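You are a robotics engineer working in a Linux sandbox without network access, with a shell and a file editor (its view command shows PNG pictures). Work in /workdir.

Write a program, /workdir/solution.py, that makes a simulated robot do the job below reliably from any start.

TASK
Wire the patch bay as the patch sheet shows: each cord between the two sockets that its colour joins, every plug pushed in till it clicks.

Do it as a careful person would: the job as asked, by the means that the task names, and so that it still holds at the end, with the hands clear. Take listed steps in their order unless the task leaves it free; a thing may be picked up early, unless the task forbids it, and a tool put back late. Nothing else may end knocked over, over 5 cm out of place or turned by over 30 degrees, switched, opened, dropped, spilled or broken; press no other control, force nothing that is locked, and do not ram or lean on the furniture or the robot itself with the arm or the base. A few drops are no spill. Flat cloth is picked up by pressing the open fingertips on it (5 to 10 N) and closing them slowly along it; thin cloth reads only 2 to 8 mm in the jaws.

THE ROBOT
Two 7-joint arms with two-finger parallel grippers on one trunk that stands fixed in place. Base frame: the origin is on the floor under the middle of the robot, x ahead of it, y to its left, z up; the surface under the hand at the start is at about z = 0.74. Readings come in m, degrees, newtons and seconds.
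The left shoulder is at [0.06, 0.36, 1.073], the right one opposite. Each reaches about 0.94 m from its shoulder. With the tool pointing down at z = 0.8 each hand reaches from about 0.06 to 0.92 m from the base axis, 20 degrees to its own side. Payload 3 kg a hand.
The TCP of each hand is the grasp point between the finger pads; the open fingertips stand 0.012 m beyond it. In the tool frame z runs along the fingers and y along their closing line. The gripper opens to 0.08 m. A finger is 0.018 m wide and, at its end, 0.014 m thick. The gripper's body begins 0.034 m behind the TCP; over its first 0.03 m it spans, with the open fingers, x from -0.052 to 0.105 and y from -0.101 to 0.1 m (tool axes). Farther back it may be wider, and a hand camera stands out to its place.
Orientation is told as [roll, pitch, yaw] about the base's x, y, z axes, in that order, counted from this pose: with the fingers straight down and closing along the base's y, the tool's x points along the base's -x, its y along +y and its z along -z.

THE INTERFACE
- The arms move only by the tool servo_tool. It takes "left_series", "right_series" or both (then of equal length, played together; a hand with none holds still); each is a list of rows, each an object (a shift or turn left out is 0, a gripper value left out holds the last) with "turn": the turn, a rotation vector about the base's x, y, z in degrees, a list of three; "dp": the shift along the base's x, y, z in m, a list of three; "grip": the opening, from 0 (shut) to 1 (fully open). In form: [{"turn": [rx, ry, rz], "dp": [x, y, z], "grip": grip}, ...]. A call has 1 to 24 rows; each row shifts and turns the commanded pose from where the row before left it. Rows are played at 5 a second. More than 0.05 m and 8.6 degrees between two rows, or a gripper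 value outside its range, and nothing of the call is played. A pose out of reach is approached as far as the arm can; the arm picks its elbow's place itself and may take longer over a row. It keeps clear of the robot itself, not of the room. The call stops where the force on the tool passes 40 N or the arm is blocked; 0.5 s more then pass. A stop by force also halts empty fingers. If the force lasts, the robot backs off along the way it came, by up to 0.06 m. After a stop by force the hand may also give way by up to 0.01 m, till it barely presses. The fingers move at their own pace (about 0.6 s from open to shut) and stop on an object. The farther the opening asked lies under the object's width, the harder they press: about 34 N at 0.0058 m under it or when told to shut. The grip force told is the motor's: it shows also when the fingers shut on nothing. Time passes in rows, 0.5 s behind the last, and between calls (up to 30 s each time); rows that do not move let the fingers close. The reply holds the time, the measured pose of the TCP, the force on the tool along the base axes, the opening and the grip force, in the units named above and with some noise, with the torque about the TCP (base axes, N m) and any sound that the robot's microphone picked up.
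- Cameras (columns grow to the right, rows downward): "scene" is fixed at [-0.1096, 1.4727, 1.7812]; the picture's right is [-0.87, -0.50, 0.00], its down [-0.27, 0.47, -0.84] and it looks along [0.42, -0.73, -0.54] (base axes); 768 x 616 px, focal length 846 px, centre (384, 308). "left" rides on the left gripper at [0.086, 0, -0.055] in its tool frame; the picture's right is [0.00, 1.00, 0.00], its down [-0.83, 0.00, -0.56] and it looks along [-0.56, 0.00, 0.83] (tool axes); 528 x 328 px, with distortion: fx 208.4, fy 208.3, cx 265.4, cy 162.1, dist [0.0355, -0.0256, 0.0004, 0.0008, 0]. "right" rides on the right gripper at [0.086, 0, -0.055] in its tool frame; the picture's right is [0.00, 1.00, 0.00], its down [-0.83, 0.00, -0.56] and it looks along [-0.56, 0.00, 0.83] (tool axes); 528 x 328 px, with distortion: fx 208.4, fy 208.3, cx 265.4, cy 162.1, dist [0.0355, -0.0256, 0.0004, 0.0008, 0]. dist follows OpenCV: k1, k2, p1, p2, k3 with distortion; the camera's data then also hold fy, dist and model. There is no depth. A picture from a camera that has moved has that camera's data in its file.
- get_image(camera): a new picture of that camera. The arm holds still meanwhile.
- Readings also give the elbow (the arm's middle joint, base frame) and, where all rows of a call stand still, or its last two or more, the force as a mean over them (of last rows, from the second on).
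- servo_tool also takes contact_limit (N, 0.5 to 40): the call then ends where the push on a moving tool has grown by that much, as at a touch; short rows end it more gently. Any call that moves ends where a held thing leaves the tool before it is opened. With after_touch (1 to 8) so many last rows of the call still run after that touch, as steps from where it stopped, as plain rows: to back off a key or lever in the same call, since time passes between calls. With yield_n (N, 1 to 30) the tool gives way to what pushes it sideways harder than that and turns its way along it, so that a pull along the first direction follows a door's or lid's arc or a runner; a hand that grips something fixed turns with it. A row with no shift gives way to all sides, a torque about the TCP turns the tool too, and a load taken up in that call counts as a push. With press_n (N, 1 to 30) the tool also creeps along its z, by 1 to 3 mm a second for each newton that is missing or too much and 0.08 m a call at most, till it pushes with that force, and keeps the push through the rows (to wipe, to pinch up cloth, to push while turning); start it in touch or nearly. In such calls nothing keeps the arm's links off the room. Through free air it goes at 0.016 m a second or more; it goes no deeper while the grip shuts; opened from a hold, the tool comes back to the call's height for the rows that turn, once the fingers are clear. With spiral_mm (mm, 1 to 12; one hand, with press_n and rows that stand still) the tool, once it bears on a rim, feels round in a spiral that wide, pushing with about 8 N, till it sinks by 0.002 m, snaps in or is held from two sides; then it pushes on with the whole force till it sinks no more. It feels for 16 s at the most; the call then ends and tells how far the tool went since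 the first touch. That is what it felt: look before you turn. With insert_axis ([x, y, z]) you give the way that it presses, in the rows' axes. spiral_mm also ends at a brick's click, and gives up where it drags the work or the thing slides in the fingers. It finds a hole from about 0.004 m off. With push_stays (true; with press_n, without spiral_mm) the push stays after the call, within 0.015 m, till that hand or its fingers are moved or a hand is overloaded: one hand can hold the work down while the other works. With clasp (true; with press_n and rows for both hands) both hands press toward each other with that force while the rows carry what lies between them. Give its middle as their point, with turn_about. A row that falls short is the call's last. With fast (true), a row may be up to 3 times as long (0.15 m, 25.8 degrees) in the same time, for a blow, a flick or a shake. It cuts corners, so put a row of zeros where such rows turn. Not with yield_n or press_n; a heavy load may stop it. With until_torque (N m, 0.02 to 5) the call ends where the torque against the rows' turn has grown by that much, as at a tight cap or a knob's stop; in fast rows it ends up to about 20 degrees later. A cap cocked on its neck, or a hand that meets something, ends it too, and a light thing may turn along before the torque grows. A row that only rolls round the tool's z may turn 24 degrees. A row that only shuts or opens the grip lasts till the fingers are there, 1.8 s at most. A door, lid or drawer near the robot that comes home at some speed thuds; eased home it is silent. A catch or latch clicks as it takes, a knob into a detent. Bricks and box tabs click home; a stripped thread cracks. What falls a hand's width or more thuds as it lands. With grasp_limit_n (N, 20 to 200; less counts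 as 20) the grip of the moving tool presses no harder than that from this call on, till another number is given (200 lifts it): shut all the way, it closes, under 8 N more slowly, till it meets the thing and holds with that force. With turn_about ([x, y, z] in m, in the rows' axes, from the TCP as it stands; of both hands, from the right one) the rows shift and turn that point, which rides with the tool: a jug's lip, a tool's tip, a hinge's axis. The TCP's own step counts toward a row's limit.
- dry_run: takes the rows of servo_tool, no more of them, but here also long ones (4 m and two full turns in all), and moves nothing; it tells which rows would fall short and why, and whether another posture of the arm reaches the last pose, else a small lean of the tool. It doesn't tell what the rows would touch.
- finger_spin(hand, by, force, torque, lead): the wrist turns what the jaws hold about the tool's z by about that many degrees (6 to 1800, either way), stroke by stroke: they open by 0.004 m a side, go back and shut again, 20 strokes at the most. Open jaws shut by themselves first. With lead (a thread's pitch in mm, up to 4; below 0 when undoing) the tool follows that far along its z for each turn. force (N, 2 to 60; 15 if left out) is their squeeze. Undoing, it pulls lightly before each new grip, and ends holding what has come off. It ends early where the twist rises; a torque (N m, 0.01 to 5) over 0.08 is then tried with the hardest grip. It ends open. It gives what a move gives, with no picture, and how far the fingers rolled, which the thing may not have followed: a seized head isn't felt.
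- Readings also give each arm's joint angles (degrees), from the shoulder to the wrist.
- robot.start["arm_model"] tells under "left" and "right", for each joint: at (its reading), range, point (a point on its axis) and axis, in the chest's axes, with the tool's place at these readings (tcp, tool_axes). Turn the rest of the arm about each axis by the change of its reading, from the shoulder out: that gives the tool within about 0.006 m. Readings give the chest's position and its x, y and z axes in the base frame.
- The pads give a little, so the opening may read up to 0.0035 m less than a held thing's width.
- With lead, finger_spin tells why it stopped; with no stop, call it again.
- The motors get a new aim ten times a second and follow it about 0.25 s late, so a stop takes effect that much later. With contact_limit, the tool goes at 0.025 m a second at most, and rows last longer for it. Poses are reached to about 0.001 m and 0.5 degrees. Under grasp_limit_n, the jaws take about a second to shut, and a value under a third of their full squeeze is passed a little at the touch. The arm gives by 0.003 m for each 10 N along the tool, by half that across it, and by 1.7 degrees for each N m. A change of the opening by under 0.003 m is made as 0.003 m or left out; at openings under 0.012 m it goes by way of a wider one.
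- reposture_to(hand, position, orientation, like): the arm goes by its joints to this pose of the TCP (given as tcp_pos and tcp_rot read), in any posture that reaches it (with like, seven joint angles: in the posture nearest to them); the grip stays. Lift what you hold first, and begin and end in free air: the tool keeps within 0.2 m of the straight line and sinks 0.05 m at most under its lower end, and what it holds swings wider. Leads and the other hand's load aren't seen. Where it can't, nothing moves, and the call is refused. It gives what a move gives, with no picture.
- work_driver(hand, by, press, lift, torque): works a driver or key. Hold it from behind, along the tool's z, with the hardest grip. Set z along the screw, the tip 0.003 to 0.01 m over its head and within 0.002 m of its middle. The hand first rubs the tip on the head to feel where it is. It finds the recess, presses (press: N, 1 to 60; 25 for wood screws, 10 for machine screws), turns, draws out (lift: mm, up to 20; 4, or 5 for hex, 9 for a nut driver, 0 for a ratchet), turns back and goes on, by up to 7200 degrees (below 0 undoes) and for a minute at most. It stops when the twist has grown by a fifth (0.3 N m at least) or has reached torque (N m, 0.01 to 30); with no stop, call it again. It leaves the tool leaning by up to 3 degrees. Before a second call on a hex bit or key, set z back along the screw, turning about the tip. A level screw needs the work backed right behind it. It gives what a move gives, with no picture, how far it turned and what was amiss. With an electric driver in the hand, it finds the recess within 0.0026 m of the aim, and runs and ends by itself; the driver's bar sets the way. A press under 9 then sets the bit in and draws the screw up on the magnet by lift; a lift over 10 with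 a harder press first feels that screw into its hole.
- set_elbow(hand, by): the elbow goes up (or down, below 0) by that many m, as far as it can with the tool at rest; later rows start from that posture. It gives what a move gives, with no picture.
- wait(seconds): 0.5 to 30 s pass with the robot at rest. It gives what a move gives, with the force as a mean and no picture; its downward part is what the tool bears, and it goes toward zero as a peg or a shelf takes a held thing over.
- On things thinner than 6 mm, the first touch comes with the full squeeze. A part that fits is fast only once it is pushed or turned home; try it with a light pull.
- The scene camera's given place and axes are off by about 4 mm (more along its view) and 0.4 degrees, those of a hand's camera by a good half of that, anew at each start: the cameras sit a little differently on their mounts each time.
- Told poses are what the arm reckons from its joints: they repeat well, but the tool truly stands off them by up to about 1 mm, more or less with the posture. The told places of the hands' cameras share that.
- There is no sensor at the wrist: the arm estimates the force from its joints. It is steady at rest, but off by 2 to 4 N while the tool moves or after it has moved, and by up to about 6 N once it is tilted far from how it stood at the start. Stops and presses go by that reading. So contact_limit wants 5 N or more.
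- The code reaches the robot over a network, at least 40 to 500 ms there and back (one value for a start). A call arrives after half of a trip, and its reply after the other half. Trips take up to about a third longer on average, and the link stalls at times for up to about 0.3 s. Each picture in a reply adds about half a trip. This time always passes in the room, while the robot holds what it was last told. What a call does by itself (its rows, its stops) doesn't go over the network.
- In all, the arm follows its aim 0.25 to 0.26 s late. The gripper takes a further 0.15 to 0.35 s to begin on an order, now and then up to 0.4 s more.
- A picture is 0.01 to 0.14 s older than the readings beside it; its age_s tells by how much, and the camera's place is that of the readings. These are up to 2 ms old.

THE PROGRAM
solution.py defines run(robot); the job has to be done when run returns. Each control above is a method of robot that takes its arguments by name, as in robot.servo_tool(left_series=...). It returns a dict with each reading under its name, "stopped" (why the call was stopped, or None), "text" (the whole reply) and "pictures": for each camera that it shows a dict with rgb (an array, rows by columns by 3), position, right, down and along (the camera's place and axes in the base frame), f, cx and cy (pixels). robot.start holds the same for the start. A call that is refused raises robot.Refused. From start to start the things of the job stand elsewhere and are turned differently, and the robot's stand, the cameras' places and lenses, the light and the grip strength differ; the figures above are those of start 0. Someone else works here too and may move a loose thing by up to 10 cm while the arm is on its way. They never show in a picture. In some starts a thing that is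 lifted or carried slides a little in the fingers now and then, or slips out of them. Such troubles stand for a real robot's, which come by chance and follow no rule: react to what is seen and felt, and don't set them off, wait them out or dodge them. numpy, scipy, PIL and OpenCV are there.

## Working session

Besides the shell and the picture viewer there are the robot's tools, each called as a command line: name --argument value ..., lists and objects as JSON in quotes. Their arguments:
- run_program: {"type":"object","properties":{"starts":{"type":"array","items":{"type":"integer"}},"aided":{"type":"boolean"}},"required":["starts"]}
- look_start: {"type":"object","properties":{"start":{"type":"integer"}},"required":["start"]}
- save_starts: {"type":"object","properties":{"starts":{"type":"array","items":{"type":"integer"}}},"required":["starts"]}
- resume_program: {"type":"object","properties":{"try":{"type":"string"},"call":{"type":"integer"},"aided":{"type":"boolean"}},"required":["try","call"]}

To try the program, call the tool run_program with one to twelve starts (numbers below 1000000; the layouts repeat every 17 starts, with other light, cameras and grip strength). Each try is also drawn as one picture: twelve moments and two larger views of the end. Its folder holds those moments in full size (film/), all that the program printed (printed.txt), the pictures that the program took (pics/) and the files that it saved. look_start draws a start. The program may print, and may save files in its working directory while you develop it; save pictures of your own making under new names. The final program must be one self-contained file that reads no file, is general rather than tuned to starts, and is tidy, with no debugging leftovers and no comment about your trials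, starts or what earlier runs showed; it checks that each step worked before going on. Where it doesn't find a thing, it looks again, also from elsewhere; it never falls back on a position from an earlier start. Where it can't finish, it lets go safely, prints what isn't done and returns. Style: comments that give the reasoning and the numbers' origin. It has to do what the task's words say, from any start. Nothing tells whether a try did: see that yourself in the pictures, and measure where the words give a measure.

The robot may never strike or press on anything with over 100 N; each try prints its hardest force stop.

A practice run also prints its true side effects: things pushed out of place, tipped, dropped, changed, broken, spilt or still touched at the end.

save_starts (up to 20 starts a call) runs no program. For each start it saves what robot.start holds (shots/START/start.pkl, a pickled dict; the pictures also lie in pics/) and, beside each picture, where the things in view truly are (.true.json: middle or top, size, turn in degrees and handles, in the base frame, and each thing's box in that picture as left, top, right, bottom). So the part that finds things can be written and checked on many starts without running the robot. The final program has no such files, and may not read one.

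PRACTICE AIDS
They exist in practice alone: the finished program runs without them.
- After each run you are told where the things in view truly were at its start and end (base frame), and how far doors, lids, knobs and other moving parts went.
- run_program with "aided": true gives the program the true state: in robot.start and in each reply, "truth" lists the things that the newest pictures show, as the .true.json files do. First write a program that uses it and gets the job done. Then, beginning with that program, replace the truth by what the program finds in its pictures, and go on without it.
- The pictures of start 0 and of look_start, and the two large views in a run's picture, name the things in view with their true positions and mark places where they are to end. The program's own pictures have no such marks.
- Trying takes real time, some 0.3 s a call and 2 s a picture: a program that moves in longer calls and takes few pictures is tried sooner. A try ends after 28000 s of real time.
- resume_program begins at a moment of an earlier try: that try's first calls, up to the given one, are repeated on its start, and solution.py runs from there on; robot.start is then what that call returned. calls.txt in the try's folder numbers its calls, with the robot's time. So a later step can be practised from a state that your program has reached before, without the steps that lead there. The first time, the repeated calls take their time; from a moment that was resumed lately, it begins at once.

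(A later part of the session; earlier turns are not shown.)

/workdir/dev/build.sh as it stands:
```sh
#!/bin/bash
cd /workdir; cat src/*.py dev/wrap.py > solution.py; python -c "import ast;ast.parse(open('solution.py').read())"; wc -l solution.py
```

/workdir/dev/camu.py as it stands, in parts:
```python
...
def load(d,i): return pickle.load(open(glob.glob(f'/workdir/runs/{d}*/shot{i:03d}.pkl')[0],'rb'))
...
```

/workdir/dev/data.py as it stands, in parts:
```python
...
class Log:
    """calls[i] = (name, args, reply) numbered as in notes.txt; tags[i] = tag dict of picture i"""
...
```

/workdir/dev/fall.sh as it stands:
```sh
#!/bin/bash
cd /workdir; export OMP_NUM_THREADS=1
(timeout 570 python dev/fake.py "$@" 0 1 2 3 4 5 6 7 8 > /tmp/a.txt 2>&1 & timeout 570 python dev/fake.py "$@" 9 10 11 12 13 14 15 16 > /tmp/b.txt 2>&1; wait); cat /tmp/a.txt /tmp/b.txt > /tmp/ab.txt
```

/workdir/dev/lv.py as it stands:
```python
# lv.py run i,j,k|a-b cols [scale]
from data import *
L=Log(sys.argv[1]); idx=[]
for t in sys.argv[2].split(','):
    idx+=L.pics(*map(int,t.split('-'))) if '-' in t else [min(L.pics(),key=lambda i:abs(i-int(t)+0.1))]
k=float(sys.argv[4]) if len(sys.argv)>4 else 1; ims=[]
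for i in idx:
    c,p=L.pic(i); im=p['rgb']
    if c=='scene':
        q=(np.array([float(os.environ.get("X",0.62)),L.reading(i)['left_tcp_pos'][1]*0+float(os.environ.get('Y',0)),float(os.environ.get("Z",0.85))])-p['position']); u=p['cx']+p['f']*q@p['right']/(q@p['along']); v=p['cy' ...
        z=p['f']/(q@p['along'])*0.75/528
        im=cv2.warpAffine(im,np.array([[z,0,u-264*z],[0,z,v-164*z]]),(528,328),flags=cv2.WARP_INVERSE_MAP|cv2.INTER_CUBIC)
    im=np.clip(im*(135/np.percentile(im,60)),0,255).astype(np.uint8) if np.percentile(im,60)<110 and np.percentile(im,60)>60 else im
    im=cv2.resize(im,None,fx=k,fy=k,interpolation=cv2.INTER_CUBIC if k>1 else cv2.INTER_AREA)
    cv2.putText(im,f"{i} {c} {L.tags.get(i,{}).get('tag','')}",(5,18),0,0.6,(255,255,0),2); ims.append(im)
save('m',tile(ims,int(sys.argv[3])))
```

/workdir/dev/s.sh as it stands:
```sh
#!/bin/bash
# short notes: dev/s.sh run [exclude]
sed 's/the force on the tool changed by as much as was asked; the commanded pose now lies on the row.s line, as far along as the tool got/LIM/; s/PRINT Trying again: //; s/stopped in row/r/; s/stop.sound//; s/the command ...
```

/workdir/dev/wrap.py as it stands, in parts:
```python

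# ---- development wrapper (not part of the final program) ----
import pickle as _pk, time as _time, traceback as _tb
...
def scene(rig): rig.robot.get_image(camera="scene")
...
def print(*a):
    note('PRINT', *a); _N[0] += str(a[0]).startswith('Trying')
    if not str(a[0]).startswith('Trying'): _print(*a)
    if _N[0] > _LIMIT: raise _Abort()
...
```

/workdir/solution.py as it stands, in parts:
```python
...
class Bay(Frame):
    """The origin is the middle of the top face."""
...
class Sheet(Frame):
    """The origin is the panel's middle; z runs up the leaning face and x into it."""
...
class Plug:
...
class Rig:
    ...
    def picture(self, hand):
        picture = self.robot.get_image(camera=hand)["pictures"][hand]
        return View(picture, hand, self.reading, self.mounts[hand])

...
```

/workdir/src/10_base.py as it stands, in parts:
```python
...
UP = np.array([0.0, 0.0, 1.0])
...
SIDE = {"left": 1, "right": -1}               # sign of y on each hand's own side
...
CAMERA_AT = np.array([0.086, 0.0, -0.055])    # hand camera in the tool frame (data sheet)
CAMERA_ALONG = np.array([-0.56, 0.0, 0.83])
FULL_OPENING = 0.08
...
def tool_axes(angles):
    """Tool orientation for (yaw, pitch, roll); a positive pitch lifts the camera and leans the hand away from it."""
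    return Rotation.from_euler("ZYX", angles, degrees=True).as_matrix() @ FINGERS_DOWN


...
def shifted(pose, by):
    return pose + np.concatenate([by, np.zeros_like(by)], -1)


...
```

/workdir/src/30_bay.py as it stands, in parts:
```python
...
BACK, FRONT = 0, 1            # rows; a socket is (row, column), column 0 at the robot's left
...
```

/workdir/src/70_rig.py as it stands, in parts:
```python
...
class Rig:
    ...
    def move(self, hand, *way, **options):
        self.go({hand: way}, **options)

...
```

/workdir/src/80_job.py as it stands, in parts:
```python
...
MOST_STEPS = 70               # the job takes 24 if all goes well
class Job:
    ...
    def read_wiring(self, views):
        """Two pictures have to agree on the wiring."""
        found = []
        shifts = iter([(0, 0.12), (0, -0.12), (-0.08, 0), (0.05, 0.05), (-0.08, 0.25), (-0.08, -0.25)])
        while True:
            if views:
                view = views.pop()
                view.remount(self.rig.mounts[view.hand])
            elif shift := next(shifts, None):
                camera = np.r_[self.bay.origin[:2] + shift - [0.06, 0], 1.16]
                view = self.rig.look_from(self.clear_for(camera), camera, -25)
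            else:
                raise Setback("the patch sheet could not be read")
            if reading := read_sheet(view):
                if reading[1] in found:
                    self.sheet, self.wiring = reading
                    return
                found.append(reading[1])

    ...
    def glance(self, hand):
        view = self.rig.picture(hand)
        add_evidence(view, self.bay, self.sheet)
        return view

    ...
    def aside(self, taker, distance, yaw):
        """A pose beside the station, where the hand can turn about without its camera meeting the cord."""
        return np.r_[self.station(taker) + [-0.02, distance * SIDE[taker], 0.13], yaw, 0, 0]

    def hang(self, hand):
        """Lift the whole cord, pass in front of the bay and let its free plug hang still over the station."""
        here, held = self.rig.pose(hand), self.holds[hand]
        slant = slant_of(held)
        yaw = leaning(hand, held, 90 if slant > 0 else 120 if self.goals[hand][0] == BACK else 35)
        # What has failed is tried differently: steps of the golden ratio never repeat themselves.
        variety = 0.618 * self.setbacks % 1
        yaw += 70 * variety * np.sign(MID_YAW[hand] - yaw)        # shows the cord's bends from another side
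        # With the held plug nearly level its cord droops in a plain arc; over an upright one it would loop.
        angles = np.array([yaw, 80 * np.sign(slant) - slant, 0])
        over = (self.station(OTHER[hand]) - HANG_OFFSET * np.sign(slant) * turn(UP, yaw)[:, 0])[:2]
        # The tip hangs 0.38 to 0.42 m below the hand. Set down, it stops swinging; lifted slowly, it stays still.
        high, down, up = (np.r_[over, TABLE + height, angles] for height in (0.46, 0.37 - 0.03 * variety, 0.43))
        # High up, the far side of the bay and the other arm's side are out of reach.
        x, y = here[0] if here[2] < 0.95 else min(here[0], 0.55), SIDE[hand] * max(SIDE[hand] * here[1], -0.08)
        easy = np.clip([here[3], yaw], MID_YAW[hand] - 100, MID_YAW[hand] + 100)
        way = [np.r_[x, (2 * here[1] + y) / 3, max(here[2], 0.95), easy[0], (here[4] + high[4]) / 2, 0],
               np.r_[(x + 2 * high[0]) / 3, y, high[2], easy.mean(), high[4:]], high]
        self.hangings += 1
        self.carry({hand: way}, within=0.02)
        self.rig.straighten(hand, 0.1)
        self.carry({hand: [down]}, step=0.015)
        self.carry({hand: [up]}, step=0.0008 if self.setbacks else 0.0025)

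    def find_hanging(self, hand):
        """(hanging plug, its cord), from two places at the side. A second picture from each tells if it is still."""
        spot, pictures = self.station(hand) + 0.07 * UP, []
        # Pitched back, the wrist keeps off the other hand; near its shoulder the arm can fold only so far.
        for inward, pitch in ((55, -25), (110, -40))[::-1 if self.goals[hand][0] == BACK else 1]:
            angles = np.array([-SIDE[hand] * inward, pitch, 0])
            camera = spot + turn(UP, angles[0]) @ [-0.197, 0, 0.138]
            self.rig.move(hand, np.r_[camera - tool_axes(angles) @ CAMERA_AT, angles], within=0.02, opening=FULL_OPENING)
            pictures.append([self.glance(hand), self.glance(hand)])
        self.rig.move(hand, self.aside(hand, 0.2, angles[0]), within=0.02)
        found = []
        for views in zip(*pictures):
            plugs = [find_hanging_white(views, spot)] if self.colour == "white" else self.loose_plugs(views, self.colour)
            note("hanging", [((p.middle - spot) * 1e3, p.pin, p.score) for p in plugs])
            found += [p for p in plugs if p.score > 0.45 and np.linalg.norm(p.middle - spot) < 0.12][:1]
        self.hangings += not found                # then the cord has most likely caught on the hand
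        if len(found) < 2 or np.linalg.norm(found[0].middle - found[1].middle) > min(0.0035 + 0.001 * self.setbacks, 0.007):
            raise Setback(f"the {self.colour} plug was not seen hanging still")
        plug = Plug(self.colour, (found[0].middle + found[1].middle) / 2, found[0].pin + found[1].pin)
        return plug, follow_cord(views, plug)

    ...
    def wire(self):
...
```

```bash
cd /workdir && python - <<'EOF'
def sub(f,*pairs):
    s=open(f).read()
    for a,b in pairs:
        assert s.count(a)==1,(f,a,s.count(a)); s=s.replace(a,b)
    open(f,'w').write(s)
s=open('src/80_job.py').read()
a=s.index("        # Pitched back, the wrist keeps off"); b=s.index("        found = []\n        for views in zip(*pictures)")
s=s[:a]+'''        # The right forearm bulges towards the other hand, so it keeps further off where it has the reach to.
        extra, way = 0.06 * (hand == "right"), []
        for inward, distance in ((55, 0.23), (110, 0.23 + extra))[::-1 if self.goals[hand][0] == BACK else 1]:
            angles = np.array([-SIDE[hand] * inward, -25, 0])
            pose = np.r_[spot + 0.02 * UP - tool_axes(angles) @ (distance * CAMERA_ALONG + CAMERA_AT), angles]
            way = [shifted((way[-1] + pose) / 2, [0, -extra, 0]), pose] if way else [pose]
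            self.rig.move(hand, *way, within=0.02, opening=FULL_OPENING)
            pictures.append([self.glance(hand), self.glance(hand)])
        self.rig.move(hand, self.aside(hand, 0.2, angles[0]), within=0.02)
'''+s[b:]
s=s.replace("yaw += 70 * variety","yaw += 65 * variety")
open('src/80_job.py','w').write(s)
EOF
cat > dev/wrap_extra.txt <<'EOF'
EOF
time GAP=0.0 bash dev/fall.sh -f 0.12; grep -E "gap|==" /tmp/ab.txt | cut -c1-150
```

```text
== 0: calls 477 sim 1697 cpu 28
== 1: calls 683 sim 2457 cpu 39
      white r take_hanging/find_hanging gap rplate -1.014 361 [ 0.5  -0.07  0.96] [103 -25   0] [  43    3  -14  134   39   42 -103]
== 2: calls 455 sim 1557 cpu 25
      blue r take_hanging/find_hanging gap rplate -1.012 102 [ 0.45 -0.09  0.96] [103 -25   0] [  55   -6  -26  144   36   39 -101]
== 3: calls 723 sim 2653 cpu 43
      yellow r take_hanging/find_hanging gap rplate -1.009 405 [ 0.52 -0.13  0.97] [110 -25   0] [  53    4  -33  132   36   51 -115]
== 4: calls 474 sim 1713 cpu 27
      yellow r take_hanging/find_hanging gap rplate -1.013 263 [ 0.51 -0.11  0.97] [110 -25   0] [  49    4  -26  132   36   49 -112]
== 5: calls 452 sim 1607 cpu 27
== 6: calls 345 sim 1200 cpu 20
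      white r recover/shake_out gap rplate -1.023 147 [ 0.54 -0.24  1.03] [27  6  0] [ 13  -3   1 128  -1  62 -11]
      white r take_hanging/find_hanging gap rplate -1.016 160 [ 0.45 -0.12  0.96] [103 -25   0] [  43   -7  -17  146   36   40 -104]
== 7: calls 587 sim 2141 cpu 34
      white r take_hanging/find_hanging gap rplate -1.012 183 [ 0.46 -0.06  0.97] [110 -25   0] [  55    0  -23  138   37   44 -106]
      white r recover/shake_out gap rplate -1.005 229 [ 0.54 -0.14  1.03] [27  6  0] [  4   2  21 121  -1  63  -1]
      white l take_hanging gap arms -1.037 340 [0.4  0.02 0.85] [-149   58   14] [ 39  19  21 141 -96  61 -17]
      white l take_hanging/grip/set_opening gap arms -1.031 342 [0.46 0.01 0.83] [-149   65   17] [  38   27   17  133 -106   66  -17]
      white l take_hanging/lead_clear gap arms -1.035 343 [0.46 0.02 0.84] [-153   64   15] [  37   25   17  136 -108   64  -17]
      white r take_hanging/lead_clear gap arms -1.022 343 [ 0.53 -0.    1.16] [-18 -28   0] [ -4  -3  46 113 -27  58  73]
== 8: calls 579 sim 2047 cpu 33
      green r take_hanging/find_hanging gap rplate -1.023 157 [ 0.52 -0.16  0.97] [110 -25   0] [  60    3  -43  133   35   52 -117]
      blue r take_hanging/find_hanging gap rplate -1.019 223 [ 0.51 -0.16  0.97] [110 -25   0] [  93    4  -75  135   37   52 -118]
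      white r take_hanging/find_hanging gap rplate -1.036 326 [ 0.5  -0.17  0.96] [103 -25   0] [  49   -3  -31  140   34   45 -110]
      white r take_hanging gap rplate -1.006 330 [ 0.46 -0.17  0.85] [-97  29  -3] [  5   8  17 148  65  27  58]
      white r plug_in_first/insert/release gap rplate -1.002 347 [ 0.7  -0.28  0.89] [-75 -10   0] [ 26  30 -18 108  -1  43  86]
      orange l take_hanging gap arms -1.024 542 [ 0.41 -0.04  0.83] [-112   47   29] [ 49  29  13 124 -74  65  -7]
== 9: calls 653 sim 2344 cpu 37
      blue l take_hanging gap lplate -1.013 171 [ 0.47 -0.05  0.81] [-184   67  -21] [ 58  36   2 119 -92  67 -35]
      blue l take_hanging/grip/set_opening gap lplate -1.013 172 [ 0.47 -0.05  0.81] [-184   67  -21] [ 58  36   2 119 -92  67 -35]
      blue l take_hanging/lead_clear gap lplate -1.005 173 [ 0.46 -0.04  0.83] [-186   66  -18] [ 57  32   2 125 -96  63 -34]
      blue r take_hanging/find_hanging gap rplate -1.032 233 [ 0.46 -0.13  0.97] [110 -25   0] [  65   -7  -42  143   29   44 -108]
      blue r let_go gap rplate -1.016 204 [ 0.45 -0.17  0.8 ] [-69   9   0] [ 15  16  11 148  21  17  74]
      blue r let_go/shake_out/rise gap rplate -1.002 206 [ 0.45 -0.17  0.88] [-69   0   0] [ 32   2  -6 150   1  28  95]
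      blue r take_hanging gap rplate -1.009 237 [ 0.4  -0.16  0.86] [-88  25  -4] [ 25   1   3 155  59  28  62]
      yellow r take_hanging/find_hanging gap rplate -1.017 523 [ 0.51 -0.13  0.97] [110 -25   0] [  57    2  -37  134   35   50 -114]
== 10: calls 549 sim 1898 cpu 30
      blue r take_hanging/find_hanging gap rplate -1.001 144 [ 0.43 -0.12  0.94] [ 69 -25   0] [ 25 -10  10 156  52  20 -81]
      white r take_hanging/find_hanging gap rplate -1.020 213 [ 0.5  -0.14  0.96] [103 -25   0] [  49   -1  -28  139   36   45 -109]
== 11: calls 412 sim 1424 cpu 25
      white r recover/shake_out gap rplate -1.030 167 [ 0.53 -0.31  1.02] [26  2  0] [  4  -9   2 136  -1  55 -20]
      white r take_hanging/find_hanging gap rplate -1.018 179 [ 0.45 -0.14  0.96] [103 -25   0] [  42   -9  -18  148   34   41 -106]
      white r take_hanging gap rplate -1.001 182 [ 0.4  -0.16  0.86] [-88  22  -4] [ 10   1  19 156  54  26  66]
== 12: calls 728 sim 2589 cpu 43
      blue r take_hanging/find_hanging gap rplate -1.010 165 [ 0.45 -0.07  0.96] [103 -25   0] [  55   -3  -23  142   38   38 -100]
      blue l take_hanging gap arms -1.015 229 [0.39 0.06 0.82] [-138   56   23] [  44   19   13  146 -100   59   -4]
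      blue l take_hanging/grip/set_opening gap arms -1.003 231 [0.45 0.04 0.82] [-138   67   29] [  46   28    9  138 -110   69   -4]
      blue l take_hanging/lead_clear gap arms -1.008 232 [0.45 0.05 0.82] [-142   67   27] [  46   25    9  141 -112   67   -5]
      yellow l take_hanging gap lfore -1.004 349 [0.43 0.01 0.82] [94 51 23] [ 29  25   0 130  77  56  47]
      yellow l take_hanging/grip/set_opening gap lfore -1.004 350 [0.43 0.01 0.82] [94 51 23] [ 29  25   0 130  77  56  47]
      orange l take_hanging gap arms -1.015 692 [0.38 0.07 0.83] [-178   55  -10] [ 39  15  18 148 -98  56 -29]
      orange l take_hanging/grip/set_opening gap arms -1.000 694 [0.43 0.03 0.82] [-178   70  -14] [  44   29   16  136 -102   74  -23]
      orange l take_hanging/lead_clear gap arms -1.008 695 [0.43 0.04 0.82] [-179   69  -13] [  43   26   16  139 -104   72  -23]
== 13: calls 487 sim 1763 cpu 29
      white l take_hanging gap arms -1.042 318 [0.43 0.04 0.82] [-156   80   -6] [ 46  37  17 128 -90  90 -17]
      white l take_hanging/grip/set_opening gap arms -1.041 319 [0.44 0.05 0.82] [-156   80   -6] [ 46  37  16 128 -91  89 -17]
      white l take_hanging/lead_clear gap arms -1.030 320 [0.44 0.06 0.82] [-159   78   -5] [ 44  33  16 133 -94  85 -17]
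      white r take_hanging/lead_clear gap arms -1.012 320 [ 0.52 -0.01  1.16] [-47 -27   0] [ -7   5  55 104 -32  78 103]
== 14: calls 495 sim 1735 cpu 28
      blue l take_hanging gap lplate -1.009 154 [ 0.39 -0.03  0.83] [-140   56    8] [ 49  28  17 127 -74  69 -23]
      blue l take_hanging/grip/set_opening gap lplate -1.007 156 [ 0.44 -0.05  0.82] [-140   71   10] [ 55  39  12 116 -83  81 -22]
      blue l take_hanging/lead_clear gap lplate -1.010 157 [ 0.44 -0.04  0.83] [-146   70    9] [ 53  35  12 122 -87  77 -22]
      blue r take_hanging/find_hanging gap rplate -1.016 173 [ 0.45 -0.14  0.96] [103 -25   0] [  43   -9  -19  148   34   41 -106]
      white l take_hanging gap arms -1.007 274 [ 0.43 -0.01  0.83] [-173   50    4] [  44   21    8  137 -106   42  -27]
      white l take_hanging/grip/set_opening gap arms -1.003 275 [ 0.45 -0.01  0.82] [-173   50    4] [  42   24    7  133 -108   41  -27]
      white l take_hanging/lead_clear gap arms -1.001 276 [ 0.45 -0.    0.82] [-175   50    4] [  42   22    7  135 -110   40  -27]
== 15: calls 531 sim 1898 cpu 30
      white r recover/shake_out gap rplate -1.016 280 [ 0.54 -0.19  1.03] [27  6  0] [ -1  -1  21 125   0  62  -7]
      white r take_hanging/find_hanging gap rplate -1.013 293 [ 0.46 -0.08  0.97] [110 -25   0] [  55   -2  -26  140   35   44 -107]
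== 16: calls 601 sim 2164 cpu 36
      blue r take_hanging/find_hanging gap rplate -1.017 151 [ 0.51 -0.11  0.97] [110 -25   0] [  83    7  -61  132   41   52 -115]
real	4m36.425s
user	8m49.139s
sys	0m0.590s
```

```bash
cd /workdir && sed -i 's/yaw += 65 \* variety/yaw += 60 * variety/' src/80_job.py && cat > dev/snap.py <<'EOF'
# snap.py run upto : replay the run's own program on its log, keep the job's state at each step
from data import *
run,upto=sys.argv[1],int(sys.argv[2]); L=Log(run); txt=open(L.dir+'/solution.py').read(); g={}
exec(compile(txt[:txt.index('# ---- development wrapper')],'sol','exec'),g)
class Done(Exception): pass
class Fake:
    start=L.calls[0][2]; Refused=KeyError; n=0
    def __getattr__(f,name):
        def call(**k):
            f.n+=1
            if f.n>upto: raise Done
            nm,a,r=L.calls[f.n]; assert nm==name,(f.n,nm,name)
            return dict(r,pictures={c:dict(p,rgb=cv2.imdecode(p['rgb'],1)) for c,p in r['pictures'].items()})
        return call
F=Fake(); g.update(note=lambda*a:0,print=lambda*a:0,scene=lambda rig:rig.robot.get_image(camera='scene'),
    peek=lambda rig,h,name,held:(rig.picture(h),name=='hover' and rig.robot.get_image(camera='scene')))
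S={}; adv=g['Job'].advance
def advance(j):
    S[F.n]=dict(bay=(*j.bay.origin,j.bay.yaw),sheet=dict(j.sheet.__dict__),mounts=j.rig.mounts,wiring=j.wiring,seated=dict(j.seated),colour=j.colour,goals=dict(j.goals),slants=j.slants,
        holds={h:(p.colour,p.middle.copy(),p.pin.copy()) for h,p in j.holds.items()},widths=dict(j.widths),doubted=set(j.doubted),last_seen=dict(j.last_seen),
        start={k:v for k,v in F.start.items() if k not in('pictures','text')})
    print(F.n,j.colour,list(j.holds),len(j.seated),flush=True); adv(j)
g['Job'].advance=advance
try: g['run'](F)
except Done: pass
pickle.dump(S,open(f'dev/cache/snap_{run}.pkl','wb'))
EOF
cat > dev/mkres.py <<'EOF'
# mkres.py run call steps : solution.py that goes on from a snapshot for some steps
from data import *
import base64
run,n,steps=sys.argv[1],int(sys.argv[2]),int(sys.argv[3]); S=pickle.load(open(f'dev/cache/snap_{run}.pkl','rb'))[n]
src=''.join(open(f).read() for f in sorted(glob.glob('src/*.py')))
src+=f'''

import base64, pickle
def run(robot):
    global MOST_STEPS
    S = pickle.loads(base64.b64decode({base64.b64encode(pickle.dumps(S))!r})); now = robot.start; robot.start = S.pop('start')
    job = Job(robot); job.rig.mounts = S.pop('mounts'); job.rig.reading = now
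    job.bay = Bay(*S.pop('bay')); job.sheet = Sheet.__new__(Sheet); job.sheet.__dict__.update(S.pop('sheet'))
    job.holds = {{h: Plug(*p) for h, p in S.pop('holds').items()}}; job.__dict__.update(S); MOST_STEPS = {steps}
    {sys.argv[4] if len(sys.argv)>4 else 'pass'}
    job.wire(); scene(job.rig)
'''
open('solution.py','w').write(src+open('dev/wrap.py').read())
EOF
export OMP_NUM_THREADS=1; (python dev/snap.py 021_start44 230 > /tmp/s1 2>&1 & (python dev/snap.py 021_start49 170; python dev/snap.py 021_start47 60) > /tmp/s2 2>&1; wait); cat /tmp/s1 /tmp/s2; sed -n 220,224p runs/021_start44/calls.txt | cut -c1-150
```

```text
25 green [] 0
40 green ['right'] 0
58 green ['right', 'left'] 0
75 green ['right'] 1
87 blue [] 2
98 blue ['right'] 2
117 blue ['right', 'left'] 2
126 blue ['left'] 2
141 blue ['left', 'right'] 2
163 blue ['left'] 3
175 white [] 4
187 white ['left'] 4
205 white ['left', 'right'] 4
224 white ['left'] 5
26 green [] 0
39 green ['left'] 0
57 green ['left', 'right'] 0
64 green ['right'] 0
79 green ['right', 'left'] 0
92 green ['right'] 1
106 blue [] 2
117 blue ['right'] 2
134 blue ['right', 'left'] 2
142 blue ['left'] 2
159 blue ['left', 'right'] 2
24 green [] 0
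39 green ['right'] 0
54 green ['right', 'left'] 0
55 green ['right', 'left'] 0
220 549.7 s servo_tool
221 555.8 s servo_tool
222 562.2 s servo_tool
223 565.0 s servo_tool
224 566.6 s reposture_to
```

```bash
cd /workdir && python dev/mkres.py 021_start44 224 1 && python -c "import ast;ast.parse(open('solution.py').read())"
```

```text
(no output)
```

resume_program --try "021_start44" --call 224

```text
start 44: the program ran to its end; ended at 688 s after 57 calls; force stops 0; side effects: none; picture: runs/022_start44/film.png
truly, at the start (base frame, m): green patch cord middle [0.552, 0.133, 0.743]; green cord plug middle [0.438, 0.073, 0.747], turned -100.0 degrees; green cord plug middle [0.437, 0.115, 0.747], turned -89.0 degrees; red patch cord middle [0.792, 0.329, 0.743]; red cord plug middle [0.669, 0.295, 0.747], turned -84.0 degrees; red cord plug middle [0.665, 0.336, 0.747], turned 97.0 degrees; white patch cord middle [0.696, 0.401, 0.743]; white cord plug middle [0.568, 0.401, 0.747], turned 81.0 degrees; white cord plug middle [0.575, 0.442, 0.747], turned -100.0 degrees; blue patch cord middle [0.693, -0.324, 0.744]; blue cord plug middle [0.561, -0.323, 0.747], turned 83.0 degrees; blue cord plug middle [0.577, -0.284, 0.747], turned 84.0 degrees; orange patch cord middle [0.716, -0.375, 0.744]; orange cord plug middle [0.597, -0.424, 0.747], turned 104.0 degrees; orange cord plug middle [0.59, -0.385, 0.747], turned 101.0 degrees; yellow patch cord middle [0.556, -0.372, 0.743]
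truly, at the end (base frame, m): green patch cord middle [0.716, -0.072, 0.864]; green cord plug middle [0.632, -0.115, 0.796], turned -24.0 degrees; green cord plug middle [0.688, -0.029, 0.796], turned -122.0 degrees; red patch cord middle [0.792, 0.329, 0.743]; red cord plug middle [0.669, 0.295, 0.747], turned -84.0 degrees; red cord plug middle [0.665, 0.336, 0.747], turned 97.0 degrees; white patch cord middle [0.652, -0.131, 0.912]; white cord plug middle [0.688, -0.115, 0.796], turned 138.0 degrees; white cord plug middle [0.632, -0.201, 0.796], turned 31.0 degrees; blue patch cord middle [0.697, 0.005, 0.832]; blue cord plug middle [0.688, -0.072, 0.796], turned -113.0 degrees; blue cord plug middle [0.632, 0.057, 0.796], turned -77.0 degrees; orange patch cord middle [0.641, -0.28, 0.773]; orange cord plug middle [0.613, -0.403, 0.751], turned 18.0 degrees; orange cord plug middle [0.579, -0.375, 0.748], turned -71.0 degrees; yellow patch cord middle [0.555, -0.375, 0.743]
```

```bash
cd /workdir; W=150 dev/s.sh 022_start44 "grip|close"; X=0.63 Y=-0.2 Z=0.82 python dev/lv.py 022_start44 1-60 4 0.75
```

```text
#2 t579 plan white (1, 7) left -165 -65.9 False 0.868
#6 t583 peck [-0.400 0.800 2.7] 0.027 [1.5 0 3.0]
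#9 t588 peck [0.700 -0.200 -14.3] 1 [1.0 0 3.0]
#14 t598 push 0 0.0038 (-0.4, 1.1, 2.5) r 19 (left hand): LIM 
#19 t606 push 1 0.0058 (-2, 3.1, 4.3) r 15 (left hand): LIM 
#24 t616 press 30 r 2 (left hand): it sank and bears again, or is held from two sides;  [-0 0 -0 0.300 0.500 0.600] None
#34 t634 feel [4.9 0.400 3.0] [0 0 3.0]
#38 t639 feel [-2.3 3.9 3.0] [0 0 3.0]
#40 t642 feel [-2.6 -4.4 2.9] [0 0 3.0]
#46 t658 peck [-0.400 0.100 -10.3] 1 [-0.500 0 3.0]
#47 t659 ease [-0.600 -0.500 -12.1]
#57 t688 real 275 s
```

View /workdir/v/m.png

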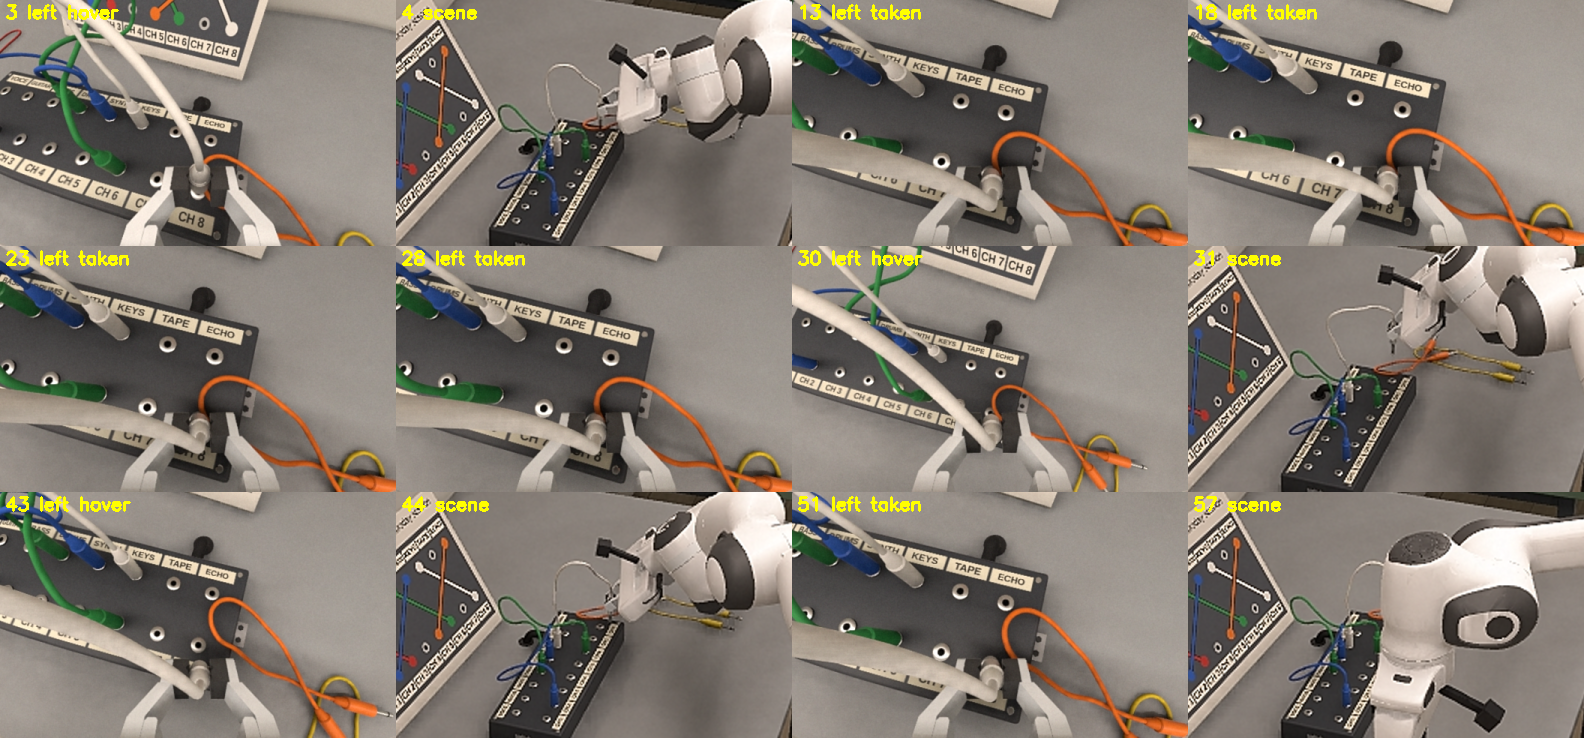

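```bash
cd /workdir && bash dev/build.sh && cp -r src old/src_023 && python -c "import ast;ast.parse(open('solution.py').read())"
```

```text
1910 solution.py
```

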